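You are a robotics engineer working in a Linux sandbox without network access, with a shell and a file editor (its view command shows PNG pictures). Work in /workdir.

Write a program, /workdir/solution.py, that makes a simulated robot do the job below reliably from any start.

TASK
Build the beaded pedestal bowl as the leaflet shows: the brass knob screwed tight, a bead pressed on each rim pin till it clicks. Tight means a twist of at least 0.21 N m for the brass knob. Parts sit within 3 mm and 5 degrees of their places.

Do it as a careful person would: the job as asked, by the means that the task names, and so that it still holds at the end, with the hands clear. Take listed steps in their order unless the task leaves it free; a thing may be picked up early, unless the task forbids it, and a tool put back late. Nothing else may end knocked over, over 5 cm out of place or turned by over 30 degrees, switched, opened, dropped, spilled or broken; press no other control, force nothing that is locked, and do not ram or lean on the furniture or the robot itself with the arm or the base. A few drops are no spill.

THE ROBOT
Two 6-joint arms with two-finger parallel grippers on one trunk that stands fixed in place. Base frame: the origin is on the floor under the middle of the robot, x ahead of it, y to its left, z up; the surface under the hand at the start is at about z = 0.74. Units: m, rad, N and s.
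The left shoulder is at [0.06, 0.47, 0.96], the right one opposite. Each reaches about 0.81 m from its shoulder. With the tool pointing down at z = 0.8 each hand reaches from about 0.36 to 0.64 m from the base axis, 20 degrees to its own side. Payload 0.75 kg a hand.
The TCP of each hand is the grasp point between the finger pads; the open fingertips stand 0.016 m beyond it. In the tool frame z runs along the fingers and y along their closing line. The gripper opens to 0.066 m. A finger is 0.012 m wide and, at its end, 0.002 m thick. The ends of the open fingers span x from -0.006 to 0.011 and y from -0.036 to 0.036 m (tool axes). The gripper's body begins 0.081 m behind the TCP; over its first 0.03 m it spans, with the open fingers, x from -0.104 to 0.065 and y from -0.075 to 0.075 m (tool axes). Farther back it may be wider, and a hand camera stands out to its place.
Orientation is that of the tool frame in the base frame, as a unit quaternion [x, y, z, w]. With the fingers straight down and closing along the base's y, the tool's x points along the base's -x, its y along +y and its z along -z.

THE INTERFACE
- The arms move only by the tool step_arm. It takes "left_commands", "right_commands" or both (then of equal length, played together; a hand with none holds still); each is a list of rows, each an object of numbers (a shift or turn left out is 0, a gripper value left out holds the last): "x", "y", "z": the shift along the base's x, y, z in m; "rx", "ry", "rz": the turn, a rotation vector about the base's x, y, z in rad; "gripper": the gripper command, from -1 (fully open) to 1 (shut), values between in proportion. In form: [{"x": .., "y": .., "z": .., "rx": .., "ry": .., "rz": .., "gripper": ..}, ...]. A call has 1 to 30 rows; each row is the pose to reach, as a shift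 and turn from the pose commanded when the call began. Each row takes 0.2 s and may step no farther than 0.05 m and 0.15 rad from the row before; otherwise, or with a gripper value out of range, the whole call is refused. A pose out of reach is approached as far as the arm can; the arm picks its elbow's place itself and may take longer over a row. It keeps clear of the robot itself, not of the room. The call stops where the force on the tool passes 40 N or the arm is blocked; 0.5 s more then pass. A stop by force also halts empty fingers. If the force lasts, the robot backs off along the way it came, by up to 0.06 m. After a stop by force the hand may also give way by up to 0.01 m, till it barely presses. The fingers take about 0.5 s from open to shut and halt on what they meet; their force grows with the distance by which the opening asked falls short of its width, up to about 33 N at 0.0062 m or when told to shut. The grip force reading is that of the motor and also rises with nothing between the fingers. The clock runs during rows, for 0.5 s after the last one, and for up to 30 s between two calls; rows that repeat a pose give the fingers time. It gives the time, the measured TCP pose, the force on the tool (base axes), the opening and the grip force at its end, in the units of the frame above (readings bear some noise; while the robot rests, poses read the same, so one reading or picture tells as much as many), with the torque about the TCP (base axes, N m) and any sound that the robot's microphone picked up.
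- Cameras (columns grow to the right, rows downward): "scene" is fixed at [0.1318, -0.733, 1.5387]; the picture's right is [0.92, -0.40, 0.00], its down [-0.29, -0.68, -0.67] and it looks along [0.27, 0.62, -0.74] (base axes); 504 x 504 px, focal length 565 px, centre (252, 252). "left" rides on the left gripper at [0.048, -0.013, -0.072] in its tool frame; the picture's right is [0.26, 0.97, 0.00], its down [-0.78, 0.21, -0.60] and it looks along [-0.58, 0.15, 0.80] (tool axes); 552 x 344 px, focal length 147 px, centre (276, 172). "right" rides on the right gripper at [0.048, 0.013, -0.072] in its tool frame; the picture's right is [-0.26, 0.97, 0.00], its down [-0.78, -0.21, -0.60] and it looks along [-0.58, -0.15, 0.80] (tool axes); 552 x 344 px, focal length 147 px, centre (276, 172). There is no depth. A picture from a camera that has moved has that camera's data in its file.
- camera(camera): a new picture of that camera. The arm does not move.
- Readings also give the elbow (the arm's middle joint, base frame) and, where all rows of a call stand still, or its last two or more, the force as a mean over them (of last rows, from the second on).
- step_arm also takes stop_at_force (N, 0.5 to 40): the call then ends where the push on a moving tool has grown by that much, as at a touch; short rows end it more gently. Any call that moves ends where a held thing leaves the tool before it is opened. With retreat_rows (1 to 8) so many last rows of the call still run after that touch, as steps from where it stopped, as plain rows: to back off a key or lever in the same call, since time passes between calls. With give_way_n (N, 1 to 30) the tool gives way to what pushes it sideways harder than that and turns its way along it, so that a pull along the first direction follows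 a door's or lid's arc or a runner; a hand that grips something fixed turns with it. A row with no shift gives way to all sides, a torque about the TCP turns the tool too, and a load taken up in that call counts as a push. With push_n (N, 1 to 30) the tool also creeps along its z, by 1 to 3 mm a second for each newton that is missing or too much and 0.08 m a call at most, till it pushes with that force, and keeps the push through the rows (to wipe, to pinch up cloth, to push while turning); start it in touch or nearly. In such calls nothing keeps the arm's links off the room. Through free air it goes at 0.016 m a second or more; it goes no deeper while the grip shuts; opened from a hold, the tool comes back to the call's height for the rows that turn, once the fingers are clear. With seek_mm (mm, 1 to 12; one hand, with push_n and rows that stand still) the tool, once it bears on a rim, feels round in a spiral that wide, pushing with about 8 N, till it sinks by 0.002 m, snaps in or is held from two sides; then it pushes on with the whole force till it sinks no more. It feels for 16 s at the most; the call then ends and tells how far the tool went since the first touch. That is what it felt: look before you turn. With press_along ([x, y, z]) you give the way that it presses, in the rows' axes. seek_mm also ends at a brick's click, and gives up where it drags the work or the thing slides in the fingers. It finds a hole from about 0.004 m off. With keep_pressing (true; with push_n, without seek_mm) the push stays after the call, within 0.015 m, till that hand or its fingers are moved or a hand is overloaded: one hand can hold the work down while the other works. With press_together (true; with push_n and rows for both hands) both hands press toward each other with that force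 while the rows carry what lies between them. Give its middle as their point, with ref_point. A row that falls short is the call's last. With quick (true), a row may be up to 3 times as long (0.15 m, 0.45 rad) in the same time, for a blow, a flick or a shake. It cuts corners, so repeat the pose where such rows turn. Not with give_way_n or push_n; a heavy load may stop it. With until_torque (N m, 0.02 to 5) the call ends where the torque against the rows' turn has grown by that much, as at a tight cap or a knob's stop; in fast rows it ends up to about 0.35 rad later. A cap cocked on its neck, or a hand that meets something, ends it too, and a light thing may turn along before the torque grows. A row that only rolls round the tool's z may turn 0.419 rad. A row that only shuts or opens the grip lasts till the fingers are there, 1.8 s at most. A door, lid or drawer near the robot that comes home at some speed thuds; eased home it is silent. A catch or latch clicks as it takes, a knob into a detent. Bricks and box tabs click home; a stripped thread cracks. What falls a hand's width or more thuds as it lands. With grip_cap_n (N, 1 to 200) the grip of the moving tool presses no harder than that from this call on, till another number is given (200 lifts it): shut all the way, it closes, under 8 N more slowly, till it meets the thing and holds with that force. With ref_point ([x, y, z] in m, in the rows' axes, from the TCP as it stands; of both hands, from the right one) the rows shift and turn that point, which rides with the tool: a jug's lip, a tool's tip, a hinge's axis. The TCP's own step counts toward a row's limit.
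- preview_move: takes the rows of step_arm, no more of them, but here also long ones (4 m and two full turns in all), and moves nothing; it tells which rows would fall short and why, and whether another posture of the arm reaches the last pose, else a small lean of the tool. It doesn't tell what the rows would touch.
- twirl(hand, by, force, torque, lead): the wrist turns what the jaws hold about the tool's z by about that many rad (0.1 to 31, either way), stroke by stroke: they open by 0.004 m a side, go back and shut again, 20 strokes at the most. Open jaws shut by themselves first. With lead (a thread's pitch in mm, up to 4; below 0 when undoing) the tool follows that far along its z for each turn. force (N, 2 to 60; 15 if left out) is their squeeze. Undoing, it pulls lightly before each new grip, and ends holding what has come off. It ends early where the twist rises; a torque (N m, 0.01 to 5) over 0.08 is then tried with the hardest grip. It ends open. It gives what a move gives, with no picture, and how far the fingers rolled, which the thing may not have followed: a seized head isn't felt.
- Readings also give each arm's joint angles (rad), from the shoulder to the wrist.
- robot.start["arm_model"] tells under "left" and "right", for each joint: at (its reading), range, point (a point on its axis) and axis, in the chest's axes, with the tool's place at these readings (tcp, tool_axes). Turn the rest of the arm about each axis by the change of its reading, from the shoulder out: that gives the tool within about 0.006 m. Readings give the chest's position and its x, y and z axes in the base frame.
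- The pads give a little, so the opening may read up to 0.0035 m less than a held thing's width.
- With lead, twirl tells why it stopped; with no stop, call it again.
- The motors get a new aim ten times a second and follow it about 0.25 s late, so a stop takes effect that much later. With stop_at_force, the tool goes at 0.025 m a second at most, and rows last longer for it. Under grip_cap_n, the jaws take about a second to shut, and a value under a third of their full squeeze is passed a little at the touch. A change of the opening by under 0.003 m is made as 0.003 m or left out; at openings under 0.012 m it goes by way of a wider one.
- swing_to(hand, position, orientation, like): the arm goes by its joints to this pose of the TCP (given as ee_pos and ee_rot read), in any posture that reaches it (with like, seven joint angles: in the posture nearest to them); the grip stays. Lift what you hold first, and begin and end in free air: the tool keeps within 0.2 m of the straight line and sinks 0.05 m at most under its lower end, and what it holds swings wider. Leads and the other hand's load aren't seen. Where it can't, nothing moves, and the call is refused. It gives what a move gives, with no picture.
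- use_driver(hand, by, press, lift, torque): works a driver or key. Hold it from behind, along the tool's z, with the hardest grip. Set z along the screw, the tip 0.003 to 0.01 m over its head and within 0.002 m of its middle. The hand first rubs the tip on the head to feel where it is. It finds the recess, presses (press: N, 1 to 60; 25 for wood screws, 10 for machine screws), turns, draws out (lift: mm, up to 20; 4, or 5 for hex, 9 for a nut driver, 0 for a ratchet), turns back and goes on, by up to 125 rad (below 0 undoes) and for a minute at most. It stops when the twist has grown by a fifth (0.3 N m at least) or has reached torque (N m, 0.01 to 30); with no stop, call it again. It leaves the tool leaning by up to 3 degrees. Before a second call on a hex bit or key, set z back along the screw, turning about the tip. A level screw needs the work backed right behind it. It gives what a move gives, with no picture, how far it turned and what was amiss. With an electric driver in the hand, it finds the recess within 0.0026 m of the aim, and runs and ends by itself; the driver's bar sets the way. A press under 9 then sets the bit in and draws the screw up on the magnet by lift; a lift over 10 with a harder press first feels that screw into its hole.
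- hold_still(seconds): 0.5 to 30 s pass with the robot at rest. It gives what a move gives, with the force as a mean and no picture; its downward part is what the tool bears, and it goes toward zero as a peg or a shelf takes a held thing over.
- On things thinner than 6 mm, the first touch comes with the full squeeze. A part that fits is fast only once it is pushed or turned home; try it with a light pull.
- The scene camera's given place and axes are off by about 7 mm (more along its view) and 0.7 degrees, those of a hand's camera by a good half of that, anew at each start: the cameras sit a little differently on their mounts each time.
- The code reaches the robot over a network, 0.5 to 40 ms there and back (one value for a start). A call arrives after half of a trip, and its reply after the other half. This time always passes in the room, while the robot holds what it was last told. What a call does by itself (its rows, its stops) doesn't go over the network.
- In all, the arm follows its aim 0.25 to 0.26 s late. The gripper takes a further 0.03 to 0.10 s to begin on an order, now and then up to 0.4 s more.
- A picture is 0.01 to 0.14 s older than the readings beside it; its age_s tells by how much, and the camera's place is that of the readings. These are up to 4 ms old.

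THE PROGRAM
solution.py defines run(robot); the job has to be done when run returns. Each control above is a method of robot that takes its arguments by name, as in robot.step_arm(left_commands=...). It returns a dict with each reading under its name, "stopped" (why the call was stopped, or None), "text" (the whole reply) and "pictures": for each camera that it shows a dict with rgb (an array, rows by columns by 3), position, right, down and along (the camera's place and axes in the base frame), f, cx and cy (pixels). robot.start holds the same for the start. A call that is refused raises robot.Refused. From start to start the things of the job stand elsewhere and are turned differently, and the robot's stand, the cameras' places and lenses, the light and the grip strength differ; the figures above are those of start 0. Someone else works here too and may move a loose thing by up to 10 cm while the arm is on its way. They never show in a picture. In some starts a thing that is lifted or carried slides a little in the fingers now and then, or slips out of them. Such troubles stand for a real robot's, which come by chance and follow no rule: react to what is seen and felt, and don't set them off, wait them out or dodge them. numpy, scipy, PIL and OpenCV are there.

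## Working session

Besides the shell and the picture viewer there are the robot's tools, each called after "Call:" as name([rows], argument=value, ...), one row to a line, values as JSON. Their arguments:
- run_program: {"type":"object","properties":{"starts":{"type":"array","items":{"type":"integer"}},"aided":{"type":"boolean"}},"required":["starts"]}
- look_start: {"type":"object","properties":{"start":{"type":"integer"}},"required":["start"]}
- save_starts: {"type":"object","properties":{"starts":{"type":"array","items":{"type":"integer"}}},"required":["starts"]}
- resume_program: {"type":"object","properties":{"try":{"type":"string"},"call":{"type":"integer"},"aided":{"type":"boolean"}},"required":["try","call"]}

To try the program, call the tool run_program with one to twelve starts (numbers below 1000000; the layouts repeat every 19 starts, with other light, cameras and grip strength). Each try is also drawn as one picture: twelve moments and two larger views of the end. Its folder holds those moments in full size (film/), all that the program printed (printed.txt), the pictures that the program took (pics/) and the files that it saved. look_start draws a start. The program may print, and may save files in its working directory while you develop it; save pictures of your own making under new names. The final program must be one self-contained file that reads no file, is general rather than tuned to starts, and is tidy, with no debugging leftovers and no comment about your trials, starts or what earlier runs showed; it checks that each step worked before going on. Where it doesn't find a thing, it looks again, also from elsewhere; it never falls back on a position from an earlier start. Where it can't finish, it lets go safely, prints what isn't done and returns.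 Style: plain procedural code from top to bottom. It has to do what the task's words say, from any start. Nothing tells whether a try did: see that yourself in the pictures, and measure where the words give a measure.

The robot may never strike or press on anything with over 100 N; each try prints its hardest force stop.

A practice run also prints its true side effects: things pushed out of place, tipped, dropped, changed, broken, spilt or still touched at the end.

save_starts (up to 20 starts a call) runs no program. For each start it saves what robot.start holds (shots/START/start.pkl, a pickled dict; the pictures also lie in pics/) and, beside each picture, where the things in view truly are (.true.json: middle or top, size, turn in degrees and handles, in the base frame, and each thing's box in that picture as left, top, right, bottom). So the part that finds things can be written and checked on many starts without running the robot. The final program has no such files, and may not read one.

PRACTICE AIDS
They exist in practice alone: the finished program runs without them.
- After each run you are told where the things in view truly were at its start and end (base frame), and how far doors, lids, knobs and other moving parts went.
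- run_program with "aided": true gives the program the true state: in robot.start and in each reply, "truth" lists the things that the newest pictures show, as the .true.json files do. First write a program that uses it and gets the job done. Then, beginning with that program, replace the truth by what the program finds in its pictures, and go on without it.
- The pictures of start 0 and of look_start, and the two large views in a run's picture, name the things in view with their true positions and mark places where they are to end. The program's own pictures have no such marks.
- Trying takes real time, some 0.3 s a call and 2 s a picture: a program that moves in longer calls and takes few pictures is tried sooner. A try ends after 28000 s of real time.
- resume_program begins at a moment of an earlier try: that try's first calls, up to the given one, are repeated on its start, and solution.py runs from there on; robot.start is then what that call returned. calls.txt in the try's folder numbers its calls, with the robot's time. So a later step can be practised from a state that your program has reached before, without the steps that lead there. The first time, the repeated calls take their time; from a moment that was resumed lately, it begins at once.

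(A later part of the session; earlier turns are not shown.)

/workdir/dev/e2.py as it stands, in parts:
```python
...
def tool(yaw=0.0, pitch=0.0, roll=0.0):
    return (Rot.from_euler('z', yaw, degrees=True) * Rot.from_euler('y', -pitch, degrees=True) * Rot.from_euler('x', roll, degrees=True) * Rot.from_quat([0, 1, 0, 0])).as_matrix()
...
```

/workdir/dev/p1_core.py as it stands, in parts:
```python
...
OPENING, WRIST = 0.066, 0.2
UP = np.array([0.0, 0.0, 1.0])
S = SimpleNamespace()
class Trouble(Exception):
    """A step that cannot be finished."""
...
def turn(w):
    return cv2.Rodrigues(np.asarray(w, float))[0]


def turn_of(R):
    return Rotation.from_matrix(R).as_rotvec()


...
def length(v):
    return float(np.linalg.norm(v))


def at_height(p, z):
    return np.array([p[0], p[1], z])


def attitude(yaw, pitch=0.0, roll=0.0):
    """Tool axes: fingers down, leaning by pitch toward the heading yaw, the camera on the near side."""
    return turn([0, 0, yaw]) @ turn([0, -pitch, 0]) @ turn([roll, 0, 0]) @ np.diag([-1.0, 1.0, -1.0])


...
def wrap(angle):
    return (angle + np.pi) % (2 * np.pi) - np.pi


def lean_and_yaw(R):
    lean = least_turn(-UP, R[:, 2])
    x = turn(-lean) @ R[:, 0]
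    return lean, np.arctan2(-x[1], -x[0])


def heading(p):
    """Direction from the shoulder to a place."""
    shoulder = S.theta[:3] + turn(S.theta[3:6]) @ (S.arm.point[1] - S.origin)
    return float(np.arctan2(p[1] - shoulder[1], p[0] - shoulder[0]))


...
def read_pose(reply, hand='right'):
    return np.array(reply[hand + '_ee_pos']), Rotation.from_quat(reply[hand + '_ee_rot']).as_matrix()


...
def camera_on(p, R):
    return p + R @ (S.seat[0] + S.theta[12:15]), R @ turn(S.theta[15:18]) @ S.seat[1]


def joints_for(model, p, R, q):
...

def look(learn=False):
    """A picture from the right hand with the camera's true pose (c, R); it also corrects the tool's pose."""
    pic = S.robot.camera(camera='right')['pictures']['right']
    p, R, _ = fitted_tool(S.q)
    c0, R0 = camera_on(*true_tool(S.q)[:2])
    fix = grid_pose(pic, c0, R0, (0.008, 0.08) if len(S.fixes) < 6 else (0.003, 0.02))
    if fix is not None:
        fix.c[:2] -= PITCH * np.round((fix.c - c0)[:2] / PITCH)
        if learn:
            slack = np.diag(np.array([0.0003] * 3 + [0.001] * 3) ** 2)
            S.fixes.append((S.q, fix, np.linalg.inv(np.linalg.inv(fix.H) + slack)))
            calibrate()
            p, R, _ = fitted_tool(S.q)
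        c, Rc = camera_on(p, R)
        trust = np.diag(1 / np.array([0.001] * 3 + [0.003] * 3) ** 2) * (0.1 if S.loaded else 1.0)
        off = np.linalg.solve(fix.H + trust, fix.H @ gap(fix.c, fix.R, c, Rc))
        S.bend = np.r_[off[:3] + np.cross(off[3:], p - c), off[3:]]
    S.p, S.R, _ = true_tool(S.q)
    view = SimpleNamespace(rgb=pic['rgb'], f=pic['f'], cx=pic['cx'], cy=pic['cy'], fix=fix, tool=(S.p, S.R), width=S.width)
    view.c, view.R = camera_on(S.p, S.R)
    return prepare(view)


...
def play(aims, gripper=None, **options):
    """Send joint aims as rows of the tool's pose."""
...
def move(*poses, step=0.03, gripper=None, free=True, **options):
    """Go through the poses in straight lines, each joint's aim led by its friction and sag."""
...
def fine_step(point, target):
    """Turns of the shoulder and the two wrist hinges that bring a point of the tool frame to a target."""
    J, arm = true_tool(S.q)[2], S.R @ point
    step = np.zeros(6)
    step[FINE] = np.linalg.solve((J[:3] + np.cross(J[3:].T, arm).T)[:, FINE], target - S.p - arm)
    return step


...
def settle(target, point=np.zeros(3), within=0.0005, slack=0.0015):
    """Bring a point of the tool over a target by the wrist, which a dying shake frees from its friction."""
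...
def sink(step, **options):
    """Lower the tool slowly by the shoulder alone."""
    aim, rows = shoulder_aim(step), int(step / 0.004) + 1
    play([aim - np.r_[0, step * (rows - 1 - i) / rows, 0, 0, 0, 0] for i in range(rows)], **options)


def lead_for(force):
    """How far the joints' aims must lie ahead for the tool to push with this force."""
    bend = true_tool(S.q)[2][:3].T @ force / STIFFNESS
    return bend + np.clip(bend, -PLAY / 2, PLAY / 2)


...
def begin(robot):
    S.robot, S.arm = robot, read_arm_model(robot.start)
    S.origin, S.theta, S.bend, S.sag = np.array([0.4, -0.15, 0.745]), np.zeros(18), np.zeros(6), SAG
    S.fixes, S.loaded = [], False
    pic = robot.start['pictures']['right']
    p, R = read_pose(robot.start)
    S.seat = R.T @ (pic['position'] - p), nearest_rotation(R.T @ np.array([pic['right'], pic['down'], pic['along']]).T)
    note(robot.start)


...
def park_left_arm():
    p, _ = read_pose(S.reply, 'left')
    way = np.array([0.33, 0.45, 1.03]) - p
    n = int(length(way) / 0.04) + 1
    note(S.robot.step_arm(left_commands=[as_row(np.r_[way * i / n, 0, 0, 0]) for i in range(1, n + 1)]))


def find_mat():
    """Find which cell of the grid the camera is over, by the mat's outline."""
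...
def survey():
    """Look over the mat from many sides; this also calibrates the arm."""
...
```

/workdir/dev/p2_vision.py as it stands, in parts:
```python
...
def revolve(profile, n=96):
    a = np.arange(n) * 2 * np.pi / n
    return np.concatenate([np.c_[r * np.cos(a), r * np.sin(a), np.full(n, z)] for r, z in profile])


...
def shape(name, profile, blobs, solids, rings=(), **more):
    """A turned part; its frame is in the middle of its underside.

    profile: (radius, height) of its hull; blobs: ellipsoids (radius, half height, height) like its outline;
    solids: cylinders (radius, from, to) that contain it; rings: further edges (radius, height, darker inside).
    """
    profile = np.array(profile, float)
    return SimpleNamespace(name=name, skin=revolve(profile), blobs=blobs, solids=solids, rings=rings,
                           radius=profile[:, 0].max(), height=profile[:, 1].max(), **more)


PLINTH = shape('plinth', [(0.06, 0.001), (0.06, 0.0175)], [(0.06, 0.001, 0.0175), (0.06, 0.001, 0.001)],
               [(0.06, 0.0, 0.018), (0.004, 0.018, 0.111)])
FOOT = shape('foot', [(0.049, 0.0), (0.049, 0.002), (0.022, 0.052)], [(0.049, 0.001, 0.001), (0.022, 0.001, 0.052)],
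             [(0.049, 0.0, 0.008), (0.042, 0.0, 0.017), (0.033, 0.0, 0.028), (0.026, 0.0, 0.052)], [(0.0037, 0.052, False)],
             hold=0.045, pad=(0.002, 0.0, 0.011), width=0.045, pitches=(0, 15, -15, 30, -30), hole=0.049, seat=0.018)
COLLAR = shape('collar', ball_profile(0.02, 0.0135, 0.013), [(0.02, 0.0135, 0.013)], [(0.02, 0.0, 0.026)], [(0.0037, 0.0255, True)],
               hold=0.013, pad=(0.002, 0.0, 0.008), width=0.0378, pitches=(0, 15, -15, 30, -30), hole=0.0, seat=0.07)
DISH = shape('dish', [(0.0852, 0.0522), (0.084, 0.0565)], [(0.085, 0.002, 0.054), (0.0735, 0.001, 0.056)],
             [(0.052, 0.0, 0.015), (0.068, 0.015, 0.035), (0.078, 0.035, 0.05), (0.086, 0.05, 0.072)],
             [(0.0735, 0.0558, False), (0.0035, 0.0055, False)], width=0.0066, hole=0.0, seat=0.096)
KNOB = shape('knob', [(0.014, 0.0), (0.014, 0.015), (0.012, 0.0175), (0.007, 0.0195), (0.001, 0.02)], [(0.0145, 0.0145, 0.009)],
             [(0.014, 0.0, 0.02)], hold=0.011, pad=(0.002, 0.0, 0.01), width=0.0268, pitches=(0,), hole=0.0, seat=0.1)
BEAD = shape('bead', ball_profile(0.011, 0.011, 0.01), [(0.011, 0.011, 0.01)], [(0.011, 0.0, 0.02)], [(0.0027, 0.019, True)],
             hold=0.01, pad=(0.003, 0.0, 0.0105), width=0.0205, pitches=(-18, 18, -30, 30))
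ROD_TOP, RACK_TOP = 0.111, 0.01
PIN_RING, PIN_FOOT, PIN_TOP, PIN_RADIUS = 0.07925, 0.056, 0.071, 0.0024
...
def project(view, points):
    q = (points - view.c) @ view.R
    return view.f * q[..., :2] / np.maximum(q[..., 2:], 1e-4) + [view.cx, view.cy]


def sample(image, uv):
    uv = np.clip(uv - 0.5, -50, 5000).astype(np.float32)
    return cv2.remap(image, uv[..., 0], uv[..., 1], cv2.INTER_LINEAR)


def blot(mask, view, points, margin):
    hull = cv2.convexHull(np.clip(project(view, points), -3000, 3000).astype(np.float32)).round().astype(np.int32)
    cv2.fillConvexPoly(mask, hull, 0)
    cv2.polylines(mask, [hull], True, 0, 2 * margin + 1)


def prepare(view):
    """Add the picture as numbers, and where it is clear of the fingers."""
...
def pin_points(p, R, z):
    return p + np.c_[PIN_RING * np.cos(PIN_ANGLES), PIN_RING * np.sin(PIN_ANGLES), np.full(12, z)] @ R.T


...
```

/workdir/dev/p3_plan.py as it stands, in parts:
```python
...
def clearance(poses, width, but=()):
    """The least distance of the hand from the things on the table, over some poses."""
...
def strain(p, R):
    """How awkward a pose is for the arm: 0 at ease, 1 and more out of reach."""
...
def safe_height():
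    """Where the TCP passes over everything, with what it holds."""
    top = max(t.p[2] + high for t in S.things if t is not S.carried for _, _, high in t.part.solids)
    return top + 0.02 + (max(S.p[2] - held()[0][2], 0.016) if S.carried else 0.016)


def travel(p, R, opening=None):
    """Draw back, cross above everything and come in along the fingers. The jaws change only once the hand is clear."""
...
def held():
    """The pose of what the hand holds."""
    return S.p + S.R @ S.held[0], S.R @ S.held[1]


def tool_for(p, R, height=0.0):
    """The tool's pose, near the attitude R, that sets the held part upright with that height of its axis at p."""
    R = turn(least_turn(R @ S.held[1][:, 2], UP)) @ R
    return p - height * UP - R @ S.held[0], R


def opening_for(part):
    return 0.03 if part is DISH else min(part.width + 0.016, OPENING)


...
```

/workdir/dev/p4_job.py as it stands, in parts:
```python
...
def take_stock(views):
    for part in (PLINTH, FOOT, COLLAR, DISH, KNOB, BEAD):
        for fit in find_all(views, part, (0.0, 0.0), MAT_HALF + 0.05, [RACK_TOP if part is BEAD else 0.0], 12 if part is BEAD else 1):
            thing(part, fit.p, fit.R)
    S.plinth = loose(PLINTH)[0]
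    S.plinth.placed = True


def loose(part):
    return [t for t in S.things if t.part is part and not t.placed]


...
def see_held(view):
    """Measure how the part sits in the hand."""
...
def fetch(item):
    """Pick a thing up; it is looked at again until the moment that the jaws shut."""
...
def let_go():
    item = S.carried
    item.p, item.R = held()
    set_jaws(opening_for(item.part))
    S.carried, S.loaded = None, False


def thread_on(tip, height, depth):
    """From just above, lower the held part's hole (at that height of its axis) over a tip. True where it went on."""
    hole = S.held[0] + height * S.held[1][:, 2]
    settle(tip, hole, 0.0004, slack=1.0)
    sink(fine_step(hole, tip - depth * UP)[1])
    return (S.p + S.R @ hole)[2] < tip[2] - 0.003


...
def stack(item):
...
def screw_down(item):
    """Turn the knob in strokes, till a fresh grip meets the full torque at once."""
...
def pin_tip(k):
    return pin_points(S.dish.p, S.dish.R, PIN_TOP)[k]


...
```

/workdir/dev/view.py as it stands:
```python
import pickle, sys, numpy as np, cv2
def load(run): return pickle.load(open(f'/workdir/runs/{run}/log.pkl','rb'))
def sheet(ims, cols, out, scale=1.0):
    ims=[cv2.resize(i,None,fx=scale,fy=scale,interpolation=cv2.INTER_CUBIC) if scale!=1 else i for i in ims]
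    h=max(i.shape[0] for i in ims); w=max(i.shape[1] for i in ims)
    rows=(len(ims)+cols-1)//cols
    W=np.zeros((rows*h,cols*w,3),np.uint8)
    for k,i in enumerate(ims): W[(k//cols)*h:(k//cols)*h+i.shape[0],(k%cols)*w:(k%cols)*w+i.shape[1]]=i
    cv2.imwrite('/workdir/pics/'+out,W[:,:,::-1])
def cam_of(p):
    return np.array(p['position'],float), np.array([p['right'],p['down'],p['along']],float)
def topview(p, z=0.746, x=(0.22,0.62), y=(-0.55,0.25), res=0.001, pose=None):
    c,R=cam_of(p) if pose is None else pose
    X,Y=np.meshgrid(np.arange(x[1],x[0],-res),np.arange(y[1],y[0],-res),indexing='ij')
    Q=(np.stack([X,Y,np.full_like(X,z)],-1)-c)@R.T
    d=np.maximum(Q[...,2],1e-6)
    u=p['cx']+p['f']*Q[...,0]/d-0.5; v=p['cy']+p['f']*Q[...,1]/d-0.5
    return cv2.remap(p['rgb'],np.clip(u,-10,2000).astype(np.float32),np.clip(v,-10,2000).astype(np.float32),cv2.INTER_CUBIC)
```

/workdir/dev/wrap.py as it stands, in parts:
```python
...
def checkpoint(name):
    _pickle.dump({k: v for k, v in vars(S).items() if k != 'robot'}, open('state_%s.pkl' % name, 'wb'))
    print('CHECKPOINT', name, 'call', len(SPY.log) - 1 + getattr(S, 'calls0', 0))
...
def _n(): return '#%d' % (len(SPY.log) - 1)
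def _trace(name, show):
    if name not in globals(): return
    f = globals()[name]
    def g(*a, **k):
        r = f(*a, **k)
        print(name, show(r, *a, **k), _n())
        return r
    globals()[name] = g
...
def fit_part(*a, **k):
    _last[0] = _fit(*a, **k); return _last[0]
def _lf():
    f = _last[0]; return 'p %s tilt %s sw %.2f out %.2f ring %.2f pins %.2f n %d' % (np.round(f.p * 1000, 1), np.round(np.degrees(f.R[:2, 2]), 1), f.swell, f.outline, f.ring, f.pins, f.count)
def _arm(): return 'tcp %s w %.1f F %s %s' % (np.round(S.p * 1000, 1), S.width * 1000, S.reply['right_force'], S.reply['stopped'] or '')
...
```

```bash
cd /workdir && cat dev/p4_job.py dev/e15.py dev/wrap.py dev/build.sh
```

```text
# ---------------------------------------------------------------- finding

STROKE, THREAD, TWIST = 2.4, 0.001, 0.3   # the wrist's roll to either side, the thread's pitch, the torque
LEVELS = np.array([0.0, RACK_TOP, -0.006])   # mat, rack, table


def convincing(fit, least=0.6):
    return fit.outline > least and not np.fmax(fit.ring, fit.pins) < 0.5 and fit.count >= 10 and abs(fit.swell) < 0.7


def find_all(views, part, middle, half, heights, most):
    """Fits of the part wherever it shows in a rectangle, the plainest first."""
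    fits = []
    for z in heights:
        for p, score in likely_places(views, part, middle, half, z, most + 3):
            if score > 0.25:
                turns = np.arange(4) * np.pi / 24 if part is DISH else [0.0]
                spread = [0.004, 0.004, 0.002, 1e-4, 1e-4, 0.05 if part is DISH else 1e-4]
                fits.append(max((fit_part(views, part, p, turn(a * UP), spread) for a in turns), key=lambda fit: fit.count))
    found = []
    for fit in sorted(fits, key=lambda fit: -fit.outline):
        if convincing(fit) and all(length(fit.p - other.p) > 1.5 * part.radius for other in found):
            fit.p = at_height(fit.p, LEVELS[abs(LEVELS - fit.p[2]).argmin()])
            found.append(fit)
    return found[:most]


def take_stock(views):
    for part in (PLINTH, FOOT, COLLAR, DISH, KNOB, BEAD):
        for fit in find_all(views, part, (0.0, 0.0), MAT_HALF + 0.05, [RACK_TOP if part is BEAD else 0.0], 12 if part is BEAD else 1):
            thing(part, fit.p, fit.R)
    S.plinth = loose(PLINTH)[0]
    S.plinth.placed = True


def loose(part):
    return [t for t in S.things if t.part is part and not t.placed]


def confirm(item, view):
    """Is the thing still where it was? If so, its place is brought up to date."""
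    fit = fit_part([view], item.part, item.p, item.R, [0.003, 0.003, 0.0002, 1e-4, 1e-4, 0.02 if item.part is DISH else 1e-4])
    if convincing(fit, 0.55):
        item.p, item.R = at_height(fit.p, item.p[2]), fit.R
    return convincing(fit, 0.55)


def find_again(item):
    views = []
    for yaw in (-0.9, 0.0, 0.9):
        R = attitude(heading(item.p) + yaw, 0.1)
        travel(at_height(item.p, safe_height()) + 0.06 * R[:, 0], R, OPENING)
        views.append(look(learn=True))
    for fit in find_all(views, item.part, item.p[:2], (0.13, 0.13), [0.0], 1):
        item.p, item.R = fit.p, fit.R
        return
    raise Trouble('the %s was not found' % item.part.name)


def see_held(view):
    """Measure how the part sits in the hand."""
    part, (p, R) = S.carried.part, held()
    if part is DISH:
        starts = [turn(S.R[:, 0] * tilt) for tilt in (0.0, -0.08, 0.08)]
        fit = max((fit_part([view], part, S.p + T @ (p - S.p), T @ R, [0.003] * 3 + [0.05] * 3) for T in starts), key=lambda fit: fit.count)
    else:
        fit = fit_part([view], part, p, R, [0.0015, 0.0005, 0.0012] + [0.01 if part is KNOB else 0.04] * 2 + [1e-4], S.R)
    if convincing(fit, 0.5):
        S.held = S.R.T @ (fit.p - S.p), S.R.T @ fit.R
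    return convincing(fit, 0.5)


# ---------------------------------------------------------------- handling

def fetch(item):
    """Pick a thing up; it is looked at again until the moment that the jaws shut."""
    part = item.part
    for _ in range(6):
        R = plan_grip(item)
        if R is None:
            raise Trouble('there is no way to grip the ' + part.name)
        travel(grip_pose(item, R) - 0.04 * R[:, 2], R, opening_for(part))
        if confirm(item, look(learn=True)):
            move((grip_pose(item, R), R), step=0.012)
            if confirm(item, look()):
                settle(grip_pose(item, R), within=0.0007)
                set_jaws(0.0)
                if abs(S.width - part.width) < 0.003:
                    S.carried, S.held, S.loaded = item, (S.R.T @ (item.p - S.p), S.R.T @ item.R), True
                    if part is not DISH:
                        S.held[0][1] = -part.hold * S.held[1][1, 2]
                    move((S.p + 0.025 * UP, R), step=0.012)
                    see_held(look())
                    return
                set_jaws(opening_for(part))
        find_again(item)
    raise Trouble('the %s could not be picked up' % part.name)


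def let_go():
    item = S.carried
    item.p, item.R = held()
    set_jaws(opening_for(item.part))
    S.carried, S.loaded = None, False


def thread_on(tip, height, depth):
    """From just above, lower the held part's hole (at that height of its axis) over a tip. True where it went on."""
    hole = S.held[0] + height * S.held[1][:, 2]
    settle(tip, hole, 0.0004, slack=1.0)
    sink(fine_step(hole, tip - depth * UP)[1])
    return (S.p + S.R @ hole)[2] < tip[2] - 0.003


def lower_onto_rod(R):
    """Bring the held part's hole down over the end of the rod."""
    part, tip = S.carried.part, at_height(S.plinth.p, ROD_TOP)
    travel(*tool_for(tip + 0.018 * UP, R))
    for attempt in range(8):
        aside = 0.0012 * (attempt > 1) * np.array([np.cos(2.4 * attempt), np.sin(2.4 * attempt), 0.0])
        see_held(look())
        move(tool_for(tip + 0.005 * UP, R, part.hole), step=0.005)
        see_held(look())
        if thread_on(tip + aside, part.hole, 0.007):
            return
        move(tool_for(tip + 0.018 * UP, R, part.hole), free=False)
    raise Trouble('the %s would not go onto the rod' % part.name)


def stack(item):
    fetch(item)
    R = S.R
    lower_onto_rod(R)
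    p, R = tool_for(at_height(S.plinth.p, item.part.seat), R)
    if S.p[2] > p[2] + 0.008:
        move((p + 0.006 * UP, R), step=0.005, free=False)
    move((p - 0.002 * UP, R), step=0.002, free=False)
    let_go()
    item.p, item.placed = at_height(S.plinth.p, item.part.seat), True


def twist(by, torque):
    """Turn the gripped knob about the rod, bearing down so that the plinth stays put. True where the torque ends it."""
    yaw, rows, z = lean_and_yaw(S.R)[1], int(by / 0.12) + 1, S.p[2]
    q, lead, aims = S.q, lead_for(-7 * UP), []
    for i in range(rows + 1):
        R = attitude(yaw - by * i / rows)
        q = joints_for(true_tool, at_height(S.plinth.p - R @ KNOB.pad, z), R, q)
        aims.append(q + S.sag + lead)
    play(aims[:1])
    play(aims[1:], until_torque=torque)
    return 'torque' in (S.reply['stopped'] or '')


def screw_down(item):
    """Turn the knob in strokes, till a fresh grip meets the full torque at once."""
    fetch(item)
    lower_onto_rod(attitude(heading(S.plinth.p) + STROKE))
    sunk = 0.0
    for _ in range(16):
        start = S.q[5]
        tight = twist(STROKE - start, TWIST)
        turned = S.q[5] - start
        sunk += THREAD * turned / (2 * np.pi)
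        if S.carried:
            let_go()
        else:
            set_jaws(opening_for(KNOB))
        item.p, item.R, item.placed = at_height(S.plinth.p, max(KNOB.seat + 0.005 - sunk, KNOB.seat)), np.eye(3), True
        if tight and turned < 0.6:
            return
        R = attitude(heading(S.plinth.p) + STROKE)
        play([joints_for(true_tool, S.p + 0.006 * UP, S.R, S.q) + S.sag])
        play([np.r_[S.aim[:5], -STROKE]])
        settle(grip_pose(item, R))
        set_jaws(0.0)
    raise Trouble('the knob did not come tight')


def pin_tip(k):
    return pin_points(S.dish.p, S.dish.R, PIN_TOP)[k]


def plan_pin(k):
    """The best attitude for setting the held bead on a pin."""
    tip, best, least = pin_tip(k), None, np.inf
    upright = tool_for(tip, S.R)[1]
    for a in np.arange(24) * np.pi / 12:
        R = turn(a * UP) @ upright
        p = tip - (PIN_TOP - PIN_FOOT) * UP - R @ S.held[0]
        room = clearance([(p, R), (p + 0.015 * UP, R)], opening_for(BEAD), [S.carried, S.dish])
        cost = max(strain(p, R), strain(p + 0.045 * UP, R)) + 100 * max(0.008 - room, 0.0) + 0.1 * abs(wrap(lean_and_yaw(R)[1] - lean_and_yaw(S.R)[1]))
        if cost < least:
            best, least = R, cost
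    return best


def see_dish(view):
    """Measure where the dish stands; beads hide parts of it."""
    view = SimpleNamespace(**{**vars(view), 'clear': view.clear.copy()})
    for p, R in [(t.p, t.R) for t in S.things if t.part is BEAD and t.placed] + [held()] * (S.carried is not None):
        blot(view.clear, view, p + BEAD.skin @ R.T, 2)
    fit = fit_part([view], DISH, S.dish.p, S.dish.R, [0.003, 0.003, 0.0005, 0.003, 0.003, 0.03])
    return fit


def run(robot):
    begin(robot)
    S.things, S.carried = [], None
    park_left_arm()
    find_mat()
    take_stock(survey())
    for part in (FOOT, COLLAR, DISH):
        stack(loose(part)[0])
    checkpoint('dish')
    screw_down(loose(KNOB)[0])
    checkpoint('knob')
def run(robot):
    restore(robot, '024_start6', 'bead', 249)
    for k in (9, 0):
        if not S.carried: fetch(loose(BEAD)[0])
        R = plan_pin(k)
        travel(*tool_for(pin_tip(k) + 0.018 * UP, R))
        v = look(); see_held(v); f = see_dish(v); S.dish.p, S.dish.R = f.p, f.R
        move(tool_for(pin_tip(k) + 0.005 * UP, R), step=0.005)
        v = look(); see_held(v); f = see_dish(v); S.dish.p, S.dish.R = f.p, f.R
        tip = pin_tip(k)
        thread_on(tip, 0.0, 0.011)
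        item = S.carried; let_go(); item.placed = True
        move(backed(S.p, S.R, 0.2), step=0.01)
        truth('', ('plinth', 'dish'))
        checkpoint('on%d' % k)
        R = attitude(heading(tip) - 1.57, 0.0, 0.0 if k == 9 else 0.25)
        print(R[:, 2], strain(tip + 0.03 * UP, R))
        end = np.array([0.003, 0, 0.016])
        top = tip + 0.007 * UP
        move((top + 0.012 * UP - R @ end, R), gripper=1.0)
        v = look(); f = see_dish(v); tell('dish', f)
        settle(top, end, slack=1.0)
        sink(fine_step(end, top - 0.002 * UP)[1]); print('sunk', (S.p + S.R @ end - top) * 1000, S.reply['right_force'])
        inward = (S.dish.p - tip) * [1, 1, 0] / PIN_RING
        for force in (5, 10, 14, 18, 22, 26, 29):
            q = joints_for(true_tool, at_height(top, (S.p + S.R @ end)[2]) - S.R @ end, S.R, S.q)
            play([q + S.sag + lead_for(force * (0.1 * inward - UP))] * 2)
            ex = [l for l in S.reply['text'].split('\n') if not l.startswith(('left', 'right', 'chest', 'time', 'truth'))]
            print('press', force, (S.p + S.R @ end - top) * 1000, S.reply['right_force'], ex)
            if ex: print(S.reply.keys()); break
        v = look(); tell('dish', see_dish(v))
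        move((S.p + 0.02 * UP, S.R), free=False)
        truth('', ('plinth', 'dish'))
    travel(at_height(S.p, 0.23), S.R)


# ---- development wrapper (not part of the final program) ----
import pickle as _pickle, time as _time, traceback as _tb
_inner_run = run
class _Spy:
    def __init__(self, robot):
        self._r = robot; self.Refused = robot.Refused; self.start = robot.start
        self.log = [dict(call='start', args={}, reply=self._plain(robot.start))]
    def _plain(self, r):
        d = {k: v for k, v in r.items() if k != 'pictures'}
        d['pictures'] = {c: dict(p) for c, p in r.get('pictures', {}).items()}
        return d
    def __getattr__(self, name):
        f = getattr(self._r, name)
        def call(**kw):
            try:
                r = f(**kw)
            except self._r.Refused as e:
                self.log.append(dict(call=name, args=kw, refused=str(e))); raise
            self.log.append(dict(call=name, args=kw, reply=self._plain(r)))
            return r
        return call
def run(robot):
    global SPY
    SPY = _Spy(robot)
    try:
        _inner_run(SPY)
    except Exception:
        print(_tb.format_exc())
    finally:
        _pickle.dump(SPY.log, open('log.pkl', 'wb'))

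def checkpoint(name):
    _pickle.dump({k: v for k, v in vars(S).items() if k != 'robot'}, open('state_%s.pkl' % name, 'wb'))
    print('CHECKPOINT', name, 'call', len(SPY.log) - 1 + getattr(S, 'calls0', 0))
def restore(robot, run, name, calls0):
    vars(S).update(_pickle.load(open('/workdir/runs/%s/state_%s.pkl' % (run, name), 'rb')))
    S.robot = robot; S.calls0 = calls0; S.exact = getattr(S, 'exact', True)
    for t in getattr(S, 'things', []): t.part = globals()[t.part.name.upper()]
    np.set_printoptions(suppress=True, linewidth=200, precision=2)
def say(tag, p=None, R=None):
    r = S.reply
    print(tag, 'p', np.round(S.p * 1000, 1), '' if p is None else 'miss ' + str(np.round(gap(S.p, S.R, p, R) * 1000, 1)), 'w %.1f' % (S.width * 1000), 'F', r['right_force'], 'bend', np.round(S.bend * 1000, 1), r['stopped'] or '', r.get('sound', ''), '#%d' % (len(SPY.log) - 1))
def tell(tag, f):
    print(tag, 'p', np.round(f.p * 1000, 1), 'rot', np.round(np.degrees(turn_of(f.R)), 1), 'swell %.2f out %.2f ring %.2f pins %.2f n %d' % (f.swell, f.outline, f.ring, f.pins, f.count), 'doubt', np.round(f.doubt[:6] * 1000, 1))

np.set_printoptions(suppress=True, linewidth=200, precision=2)
def _n(): return '#%d' % (len(SPY.log) - 1)
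def _trace(name, show):
    if name not in globals(): return
    f = globals()[name]
    def g(*a, **k):
        r = f(*a, **k)
        print(name, show(r, *a, **k), _n())
        return r
    globals()[name] = g
_fit = fit_part; _last = [None]
def fit_part(*a, **k):
    _last[0] = _fit(*a, **k); return _last[0]
def _lf():
    f = _last[0]; return 'p %s tilt %s sw %.2f out %.2f ring %.2f pins %.2f n %d' % (np.round(f.p * 1000, 1), np.round(np.degrees(f.R[:2, 2]), 1), f.swell, f.outline, f.ring, f.pins, f.count)
def _arm(): return 'tcp %s w %.1f F %s %s' % (np.round(S.p * 1000, 1), S.width * 1000, S.reply['right_force'], S.reply['stopped'] or '')
_trace('confirm', lambda r, item, *a, **k: '%s %s %s' % (item.part.name, r, _lf()))
_trace('see_held', lambda r, *a, **k: '%s held %s %s' % (r, np.round(S.held[0] * 1000, 1), _lf()))
_trace('plan_grip', lambda r, item, *a, **k: '%s %s' % (item.part.name, None if r is None else 'lean %s yaw %.0f' % (np.round(np.degrees(lean_and_yaw(r)[0][:2])), np.degrees(lean_and_yaw(r)[1]))))
_trace('settle', lambda r, t, point=np.zeros(3), *a, **k: 'miss %s step %s %s' % (np.round((S.p + S.R @ point - t) * 1000, 1), np.round(fine_step(point, t)[FINE] * 1000, 1), _arm()))
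_trace('thread_on', lambda r, tip, h, *a: '%s hole %s %s' % (r, np.round((held()[0] + h * held()[1][:, 2] - tip) * 1000, 1), _arm()))
_trace('take_stock', lambda r, *a: ' '.join('%s%s' % (t.part.name, np.round(t.p * 1000).astype(int)) for t in S.things))
_trace('find_again', lambda r, item, *a, **k: '%s %s' % (item.part.name, np.round(item.p * 1000, 1)))
_trace('lower_onto_rod', lambda r, *a, **k: _arm())
_trace('let_go', lambda r, *a, **k: _arm())
_trace('twist', lambda r, *a, **k: '%s q6 %.2f T %s %s' % (r, S.q[5], S.reply['right_wrist_torque'], _arm()))
def truth(tag='', names=('plinth', 'dish', 'knob')):
    r = S.robot.camera(camera='scene')
    print('   ', tag, ' | '.join('%s %s y%s t%s' % (t['name'].split()[-1], np.round(np.array(t['centre']) * 1000).astype(int), t['yaw'], t['tilt']) for t in r.get('truth', []) if t['name'].split()[-1] in names))
#!/bin/bash
# build.sh [extra files]: dev build with wrapper
cd /workdir; cat dev/p[1-9]_*.py "$@" dev/wrap.py > solution.py; python -m py_compile solution.py
```

```bash
cd /workdir && cat runs/026_start6/printed.txt && cat dev/rp.py dev/lv.py && ls shots runs
```

```text
see_held True held [-0.2 -0.2 20.7] p [ 51.5 -79.1 180.9] tilt [0.4 0. ] sw 0.05 out 1.00 ring 1.00 pins nan n 41 #3
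see_held True held [-0.2 -0.3 20.8] p [ 51.9 -77.9 174.5] tilt [ 0.2 -0.4] sw 0.03 out 1.00 ring 1.00 pins nan n 41 #5
settle miss [0.5 0.2 7. ] step [15.5  0.2 -0.3] tcp [ 49.6 -85.1 193.5] w 20.2 F [3.0, 2.2, -1.5]  #7
thread_on True hole [ -1.1  -0.4 -11.6] tcp [ 48.6 -85.3 174.9] w 20.2 F [-0.9, -0.3, 0.6]  #8
let_go tcp [ 48.6 -85.3 174.7] w 36.2 F [0.3, 0.4, 2.0]  #9
     plinth [ 453 -149  801] y-94.0 t0 | dish [ 453 -148  877] y-92.0 t0
CHECKPOINT on9 call 260
[ 0.  0. -1.] 0.0
dish p [50.1  0.  95.4] rot [-0.1  0.  -2. ] swell 0.73 out 0.94 ring 0.74 pins 1.00 n 59 doubt [0.1 0.2 0.3 2.6 2.8 1.8]
settle miss [ 0.5  0.2 12.2] step [26.6  0.3 -1.1] tcp [ 50.7 -81.1 202. ] w 0.0 F [-4.8, -3.5, -1.2]  #15
sunk [ 0.2  -0.03 -0.51] [-2.8, -1.5, 2.0]
press 5 [ 0.23  0.02 -0.64] [-0.8, -0.5, 5.9] []
press 10 [ 0.24 -0.01 -0.94] [1.9, 1.6, 13.5] []
press 14 [ 0.43 -0.23 -1.67] [-4.1, -2.6, 14.7] ['heard: snap']
dict_keys(['stopped', 'text', 'time', 'left_ee_pos', 'left_ee_rot', 'left_force', 'left_wrist_torque', 'left_gripper_width', 'left_gripper_force', 'left_joint angles', 'left_elbow', 'right_ee_pos', 'right_ee_rot', 'right_force', 'right_wrist_torque', 'right_gripper_width', 'right_gripper_force', 'right_joint angles', 'right_elbow', "right joints allow a turn about the tool's z of", 'chest position', 'chest axes', 'heard', 'truth', 'pictures'])
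dish p [50.1  0.  95.3] rot [-0.1  0.  -2. ] swell 0.72 out 0.80 ring 0.82 pins 1.00 n 55 doubt [0.1 0.2 0.2 2.5 2.7 1.4]
     plinth [ 453 -149  801] y-94.0 t0 | dish [ 453 -148  877] y-92.0 t0
plan_grip bead lean [15. 11.] yaw -54 #22
confirm bead True p [ -89.7 -295.8   10. ] tilt [0. 0.] sw -0.04 out 0.82 ring 1.00 pins nan n 75 #24
confirm bead True p [ -89.8 -295.5   10. ] tilt [0. 0.] sw -0.16 out 0.88 ring 1.00 pins nan n 79 #26
settle miss [-0.8 -0.3 -1.5] step [-5.6  1.9  1.8] tcp [ -87.  -300.7   27.5] w 36.0 F [0.2, 0.5, 0.5]  #33
see_held True held [-0.2  0.1 18.5] p [ -87.8 -296.4   35.6] tilt [-0.5  1.2] sw 0.03 out 0.88 ring 1.00 pins nan n 37 #36
see_held True held [-0.2 -0.1 18.5] p [128.    0.  180.5] tilt [ 0.3 -0.5] sw 0.14 out 1.00 ring 1.00 pins nan n 40 #39
see_held True held [-0.2 -0.2 18.5] p [132.3  -2.4 174.5] tilt [ 0.4 -0.1] sw 0.10 out 1.00 ring 1.00 pins nan n 41 #41
settle miss [-0.4 -0.6  3. ] step [ 5.7  2.  -4.1] tcp [128.5  -8.6 187. ] w 20.2 F [-3.2, -2.9, 0.2]  #48
thread_on True hole [ -0.3  -0.5 -11.5] tcp [128.9  -8.4 172.6] w 20.2 F [-6.1, -3.1, 0.4]  #49
let_go tcp [128.9  -8.5 172.5] w 36.2 F [1.0, 0.8, 1.1]  #50
     plinth [ 453 -149  801] y-94.0 t0 | dish [ 453 -148  877] y-92.0 t0
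CHECKPOINT on0 call 301
[ 0.2   0.14 -0.97] 0.0
dish p [50.8  0.8 95.3] rot [-0.1 -0.1 -2.1] swell 0.33 out 1.00 ring 0.62 pins 1.00 n 38 doubt [0.2 0.2 0.2 2.7 2.8 2.3]
settle miss [ 0.4  0.7 12.8] step [22.3 -1.4  0.6] tcp [128.3  -6.5 201.6] w 0.0 F [2.2, 1.4, -1.5]  #58
sunk [ 0.04 -0.41 -0.29] [-3.9, -2.2, 0.3]
press 5 [-0.83 -0.51 -0.58] [-4.7, -3.5, 2.0] []
press 10 [-1.13 -0.8  -0.99] [-2.3, -3.9, 8.3] []
press 14 [-1.25 -0.66 -2.05] [-2.1, -2.7, 14.0] ['heard: snap']
dict_keys(['stopped', 'text', 'time', 'left_ee_pos', 'left_ee_rot', 'left_force', 'left_wrist_torque', 'left_gripper_width', 'left_gripper_force', 'left_joint angles', 'left_elbow', 'right_ee_pos', 'right_ee_rot', 'right_force', 'right_wrist_torque', 'right_gripper_width', 'right_gripper_force', 'right_joint angles', 'right_elbow', "right joints allow a turn about the tool's z of", 'chest position', 'chest axes', 'heard', 'truth', 'pictures'])
dish p [51.1  0.6 95.7] rot [-0.1 -0.  -2.1] swell 0.19 out 0.90 ring 0.61 pins 1.00 n 34 doubt [0.2 0.2 0.2 2.7 2.8 1.9]
     plinth [ 453 -149  801] y-94.0 t0 | dish [ 453 -148  877] y-92.0 t0
"""Offline replay: rebuild calibrated views from a log."""
import sys, glob; sys.path.insert(0,'/workdir/dev')
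from view import load, sheet, pickle, topview
for _f in sorted(glob.glob('/workdir/dev/p[1-9]_*.py')): exec(compile(open(_f).read(),_f,'exec'))
np.set_printoptions(linewidth=200,suppress=True,precision=2)
def views_of(run, learn=lambda i,n,w: n<13 or w>0.05):
    L=load(run)
    class Fake:
        start=L[0]['reply']
        def camera(self,camera): return self.cur
    F=Fake(); begin(F); out={}
    for i,e in enumerate(L[1:],1):
        if 'reply' not in e: continue
        if e['call']!='camera':
            if 'right_ee_pos' in e['reply']: note(e['reply'])
        elif e['args']['camera']=='right':
            F.cur=e['reply']
            if not S.fixes:
                pic=F.cur['pictures']['right']; fix=grid_pose(pic,*camera_on(S.p,S.R),(0.008,0.08)); sh=np.arange(-6,7)
                if fix is None: continue
                v=cell_votes(pic,fix.c,fix.R,sh); a,b=np.unravel_index(v.argmax(),v.shape); fix.c[:2]+=PITCH*sh[[a,b]]
                S.fixes.append((S.q,fix,np.diag(1/np.array([0.001]*3+[0.003]*3)**2))); calibrate()
            out[i]=look(learn(i,len(out),S.width))
    return out
def draw(view,items,size=400,gain=1.3,full=False):
    """items: (part,p,R)"""
    pts=[]
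    for part,p,R in items:
        pts.append(outline(view,part,p,R)[0])
        if part is DISH: pts+= [pin_points(p,R,z) for z in (PIN_FOOT,PIN_TOP)]
    uv=project(view,np.concatenate(pts)) if pts else np.zeros((0,2))
    if full: s=size/552; o=np.zeros(2); sz=(size,int(344*s))
    else:
        w=np.clip(uv,0,[552,344]); lo,hi=w.min(0),w.max(0); s=size/max((hi-lo).max()*1.3,20); o=(lo+hi)/2-size/2/s; sz=(size,size)
    M=np.array([[s,0,-s*(o[0]-.5)-.5],[0,s,-s*(o[1]-.5)-.5]])
    im=(255*(view.rgb/255.)**(1/gain)).astype(np.uint8); im=cv2.warpAffine(im,M,sz,flags=cv2.INTER_CUBIC)
    m=cv2.warpAffine(view.clear,M,sz)>0.5; e=m^(cv2.erode(m.astype(np.uint8),np.ones((3,3),np.uint8))>0); im[e]=(255,0,255)
    for u in (uv-o)*s:
        if abs(u).max()<5000: cv2.circle(im,(int(u[0]),int(u[1])),1,(255,0,0),-1)
    return im
TRUE=dict(plinth=(.05,0,0),foot=(-.085,.125,0),collar=(-.1,.03,0),knob=(-.1,-.05,0),dish=(.05,.255,0))
import sys; from view import *
def pics(run,cam=None,lo=0,hi=10**9):
    L=load(run); return [(i,p) for i,e in enumerate(L) if e['call']=='camera' and lo<=i<=hi for c,p in e['reply']['pictures'].items() if cam in (None,c)]
def lab(i,im):
    im=im.copy(); cv2.putText(im,str(i),(4,16),0,0.6,(255,0,0),2); return im
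if __name__=='__main__':
    run=sys.argv[1]; want=[int(a) for a in sys.argv[2].split(',')]; P=pics(run)
    sel=[min(P,key=lambda x:abs(x[0]-w)) for w in want]
    g=float(sys.argv[4]) if len(sys.argv)>4 else 1.3
    def prep(p):
        im=p['rgb']
        if im.shape[0]==504: im=cv2.resize(im[80:394],(552,344))
        return (255*(im/255.)**(1/g)).astype(np.uint8)
    sheet([lab(i,prep(p)) for i,p in sel],int(sys.argv[3]) if len(sys.argv)>3 else 3,'a.png')
runs:
002_start1
003_start2
003_start6
004_start6
005_start6
006_start6
007_start6
008_start6
009_start6
010_start6
011_start6
012_start6
013_start6
014_start6
015_start6
016_start6
017_start6
018_start6
019_start6
020_start6
021_start6
022_start6
023_start6
024_start6
025_start6
026_start6

shots:
0
1
10
11
12
13
14
15
16
17
18
2
3
4
5
6
7
8
9
```

View /workdir/start0/pics/000_scene.png

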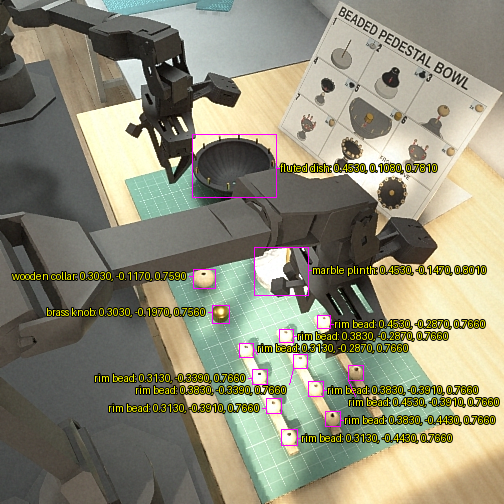

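View /workdir/runs/026_start6/film.png

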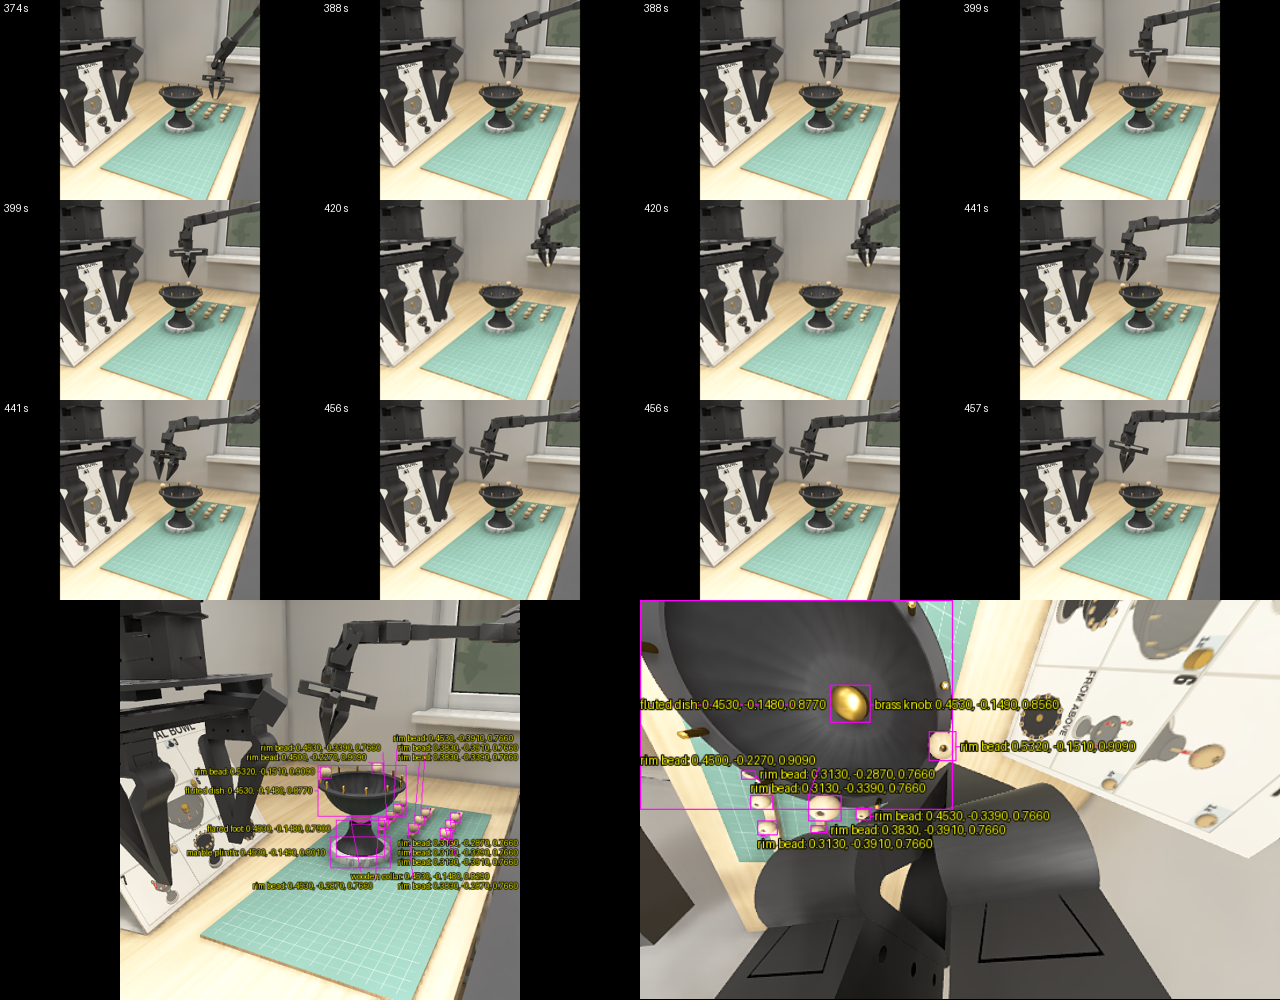

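```bash
cd /workdir && python - <<'EOF'
import re
s=open('dev/p4_job.py').read()
i=s.index('def pin_tip(k):')
s=s[:i]+'''def pin_tip(k):
    return pin_points(S.dish.p, S.dish.R, PIN_TOP)[k]


def plan_pin(k):
    """The best attitude for setting the held bead on a pin."""
    tip, best, least = pin_tip(k), None, np.inf
    upright = tool_for(tip, S.R)[1]
    for a in np.arange(24) * np.pi / 12:
        R = turn(a * UP) @ upright
        p = tip - (PIN_TOP - PIN_FOOT) * UP - R @ S.held[0]
        room = clearance([(p, R), (p + 0.015 * UP, R)], opening_for(BEAD), [S.carried, S.dish])
        cost = max(strain(p, R), strain(p + 0.045 * UP, R)) + 100 * max(0.008 - room, 0.0) + 0.1 * abs(wrap(lean_and_yaw(R)[1] - lean_and_yaw(S.R)[1]))
        if cost < least:
            best, least = R, cost
    return best


def lower_onto_pin(k):
    R = plan_pin(k)
    for attempt in range(8):
        aside = 0.0012 * (attempt > 1) * np.array([np.cos(2.4 * attempt), np.sin(2.4 * attempt), 0.0])
        if attempt % 3 == 0:
            check_stack(R)
            travel(*tool_for(pin_tip(k) + 0.018 * UP, R))
        for height in (0.005, None):
            view = look()
            see_held(view)
            see_stack(view)
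            if height:
                move(tool_for(pin_tip(k) + height * UP, R), step=0.005)
        if thread_on(pin_tip(k) + aside, 0.0, 0.011):
            return
        move(tool_for(pin_tip(k) + 0.018 * UP, R), free=False)
    raise Trouble('a bead would not go onto its pin')


def set_bead(k):
    item = min(loose(BEAD), key=lambda t: -length(t.p - S.plinth.p))
    fetch(item)
    lower_onto_pin(k)
    let_go()
    item.placed, S.beads[k] = True, item
    shift_stack(S.dish, S.dish.p, S.dish.R)


def plan_press(top):
    """The attitude for pressing on a bead: the fingers' ends level, the camera on the side of the dish."""
    choices = [(attitude(heading(top) - hand * np.pi / 2, 0.0, hand * lean), lean) for hand in (1, -1) for lean in (0.0, 0.12, 0.25, 0.35)]
    return min(choices, key=lambda c: strain(top + 0.035 * UP - c[0] @ FINGER_END, c[0]) + 1.5 * c[1] + c[0][:, 0] @ (top - S.dish.p))[0]


def press_bead(k):
    """Press on the bead with the shut fingers, harder and harder till it clicks. A lean inward keeps the bowl from tipping."""
    for _ in range(2):
        R = plan_press(pin_tip(k) + BEAD_PROUD * UP)
        travel(pin_tip(k) + (BEAD_PROUD + 0.012) * UP - R @ FINGER_END, R, 0.0)
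        see_stack(look(learn=True))
        top, inward = pin_tip(k) + BEAD_PROUD * UP, at_height(S.dish.p - pin_tip(k), 0.0) / PIN_RING
        settle(top, FINGER_END, 0.0008, slack=1.0)
        sink(fine_step(FINGER_END, top - 0.002 * UP)[1])
        for force in range(5, 34, 4):
            q = joints_for(true_tool, at_height(top, (S.p + S.R @ FINGER_END)[2]) - S.R @ FINGER_END, S.R, S.q)
            play([q + S.sag + lead_for(force * (0.1 * inward - UP))] * 2)
            if 'heard' in S.reply or S.reply['stopped']:
                break
        clicked = 'snap' in str(S.reply.get('heard'))
        move((S.p + 0.02 * UP, S.R), free=False)
        if clicked:
            return
    raise Trouble('a bead did not click')


def run(robot):
    begin(robot)
    S.things, S.carried, S.beads = [], None, {}
    park_left_arm()
    find_mat()
    take_stock(survey())
    checkpoint('stock')
    for part in (FOOT, COLLAR, DISH):
        stack(loose(part)[0])
    checkpoint('dish')
    screw_down(loose(KNOB)[0])
    checkpoint('knob')
    for k in (0, 3, 6, 9, 1, 2, 4, 5, 7, 8, 10, 11):
        set_bead(k)
        press_bead(k)
        checkpoint('bead%d' % k)
    travel(np.array([-0.05, -0.2, 0.25]), attitude(0.0), OPENING)
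'''
s=s.replace('''LEVELS = np.array''','''FINGER_END, BEAD_PROUD = np.array([0.003, 0.0, 0.016]), 0.007   # a loose bead's top stands so far over its pin
LEVELS = np.array''')
s=s.replace('''    S.plinth = loose(PLINTH)[0]
''','''    S.plinth, S.dish = loose(PLINTH)[0], loose(DISH)[0]
''')
s=s.replace('''

# ---------------------------------------------------------------- handling
''','''

def stack_marker():
    """The part by which the bowl's place is measured."""
    return S.dish if S.dish.placed else S.plinth


def shift_stack(marker, p, R):
    marker.p, marker.R = p, R
    for t in S.things:
        if t.placed:
            t.p = at_height(p, t.p[2])
    for k, bead in S.beads.items():
        bead.p = pin_points(S.dish.p, S.dish.R, PIN_FOOT + 0.001)[k]


def marker_only(view):
    """The view without what the hand holds and what stands on the marker."""
    view = SimpleNamespace(**{**vars(view), 'clear': view.clear.copy()})
    for t in S.things:
        if t is S.carried or t.placed and t.p[2] > stack_marker().p[2]:
            p, R = (view.tool[0] + view.tool[1] @ S.held[0], view.tool[1] @ S.held[1]) if t is S.carried else (t.p, t.R)
            blot(view.clear, view, p + t.part.bulk @ R.T, 2)
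    return view


def see_stack(view):
    """Measure where the bowl stands. False where the view does not show it there."""
    marker = stack_marker()
    spread = [0.003, 0.003, 0.0005, 0.003, 0.003, 0.03] if marker is S.dish else [0.003, 0.003, 0.0001, 1e-4, 1e-4, 1e-4]
    fit = fit_part([marker_only(view)], marker.part, marker.p, marker.R, spread)
    found = fit.outline > 0.6 and fit.count >= 20
    if found and (marker is S.dish or length(fit.p - marker.p) > 0.001):
        shift_stack(marker, at_height(fit.p, np.clip(fit.p[2], marker.part.seat - 0.001, marker.part.seat + 0.001)),
                    turn(turn_of(fit.R)[2] * UP))
    return found


def vantages(R):
    """Places over the table from which the camera sees the bowl past the fingers and their load, the best first."""
    marker, out = stack_marker(), []
    rim = marker.p + marker.part.skin @ marker.R.T
    for x, y in np.mgrid[-0.16:0.17:0.04, -0.16:0.17:0.04].reshape(2, -1).T:
        p = at_height(marker.p + [x, y, 0.0], safe_height())
        view = marker_only(prepare(view_from(p, R, np.zeros_like(S.lens.rgb))))
        seen = sample(view.clear, project(view, rim)[None]).mean()
        if seen > 0.3:
            out.append((strain(p, R) - 2 * seen + 4 * np.hypot(x, y) + length(p - S.p), p))
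    return [p for _, p in sorted(out, key=lambda choice: choice[0])]


def check_stack(R):
    """Make sure of the bowl's place before a part is brought to it."""
    travel(vantages(R)[0], R)
    if not see_stack(look(learn=S.carried.part is BEAD)):
        raise Trouble('the bowl is not where it was')


# ---------------------------------------------------------------- handling
''')
s=s.replace('''    part, tip = S.carried.part, at_height(S.plinth.p, ROD_TOP)
    travel(*tool_for(tip + 0.018 * UP, R))
    for attempt in range(8):
        aside = 0.0012 * (attempt > 1) * np.array([np.cos(2.4 * attempt), np.sin(2.4 * attempt), 0.0])
''','''    part = S.carried.part
    for attempt in range(8):
        aside = 0.0012 * (attempt > 1) * np.array([np.cos(2.4 * attempt), np.sin(2.4 * attempt), 0.0])
        if attempt % 3 == 0:
            check_stack(R)
            tip = at_height(S.plinth.p, ROD_TOP)
            travel(*tool_for(tip + 0.018 * UP, R))
''')
s=s.replace('''    item.p, item.placed = at_height(S.plinth.p, item.part.seat), True
''','''    item.p, item.R, item.placed = at_height(S.plinth.p, item.part.seat), turn(turn_of(item.R)[2] * UP), True
''')
open('dev/p4_job.py','w').write(s)

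s=open('dev/p2_vision.py').read()
s=s.replace('''    return SimpleNamespace(name=name, skin=revolve(profile), blobs=blobs, solids=solids, rings=rings,
''','''    bulk = revolve([(r, z) for r, low, high in solids for z in (low, high)], 24)
    return SimpleNamespace(name=name, skin=revolve(profile), blobs=blobs, solids=solids, bulk=bulk, rings=rings,
''')
s=s.replace("[(0.06, 0.0, 0.018), (0.004, 0.018, 0.111)])","[(0.06, 0.0, 0.018), (0.004, 0.018, 0.111)], seat=0.0)")
s=s.replace("width=0.0066, hole=0.0, seat=0.096)","width=0.0066, hole=0.0, seat=0.0955)")
open('dev/p2_vision.py','w').write(s)

s=open('dev/p1_core.py').read()
s=s.replace('''    view = SimpleNamespace(rgb=pic['rgb'], f=pic['f'], cx=pic['cx'], cy=pic['cy'], fix=fix, tool=(S.p, S.R), width=S.width)
    view.c, view.R = camera_on(S.p, S.R)
    return prepare(view)
''','''    return prepare(view_from(S.p, S.R, pic['rgb']))
''')
s=s.replace('''def look(learn=False):''','''def view_from(p, R, rgb):
    c, Rc = camera_on(p, R)
    return SimpleNamespace(rgb=rgb, f=S.lens.f, cx=S.lens.cx, cy=S.lens.cy, c=c, R=Rc, tool=(p, R), width=S.width)


def look(learn=False):''')
s=s.replace('''    p, R = read_pose(robot.start)
''','''    S.lens, (p, R) = SimpleNamespace(**pic), read_pose(robot.start)
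''')
open('dev/p1_core.py','w').write(s)

s=open('dev/wrap.py').read()
s=s.replace('''def truth(''','''_trace('see_stack', lambda r, *a, **k: '%s yaw %.1f %s' % (r, np.degrees(turn_of(_last[0].R)[2]), _lf()))
_trace('press_bead', lambda r, k: 'pin %d t %.0f' % (k, S.reply['time']))
_trace('plan_pin', lambda r, k: 'pin %d lean %s yaw %.0f' % (k, np.round(np.degrees(lean_and_yaw(r)[0][:2])), np.degrees(lean_and_yaw(r)[1])))
_note = note
def note(reply):
    _note(reply)
    if reply.get('stopped') or 'heard' in reply: print('   !!', reply.get('stopped'), reply.get('heard'), _arm(), _n())
def truth(''')
open('dev/wrap.py','w').write(s)
EOF
dev/build.sh && python - <<'EOF'
import pickle
s=pickle.load(open('/workdir/shots/6/start.pkl','rb'))
print(s['pictures']['right'].keys())
EOF
```

```text
dict_keys(['position', 'right', 'down', 'along', 'f', 'cx', 'cy', 'age_s', 'rgb'])
```

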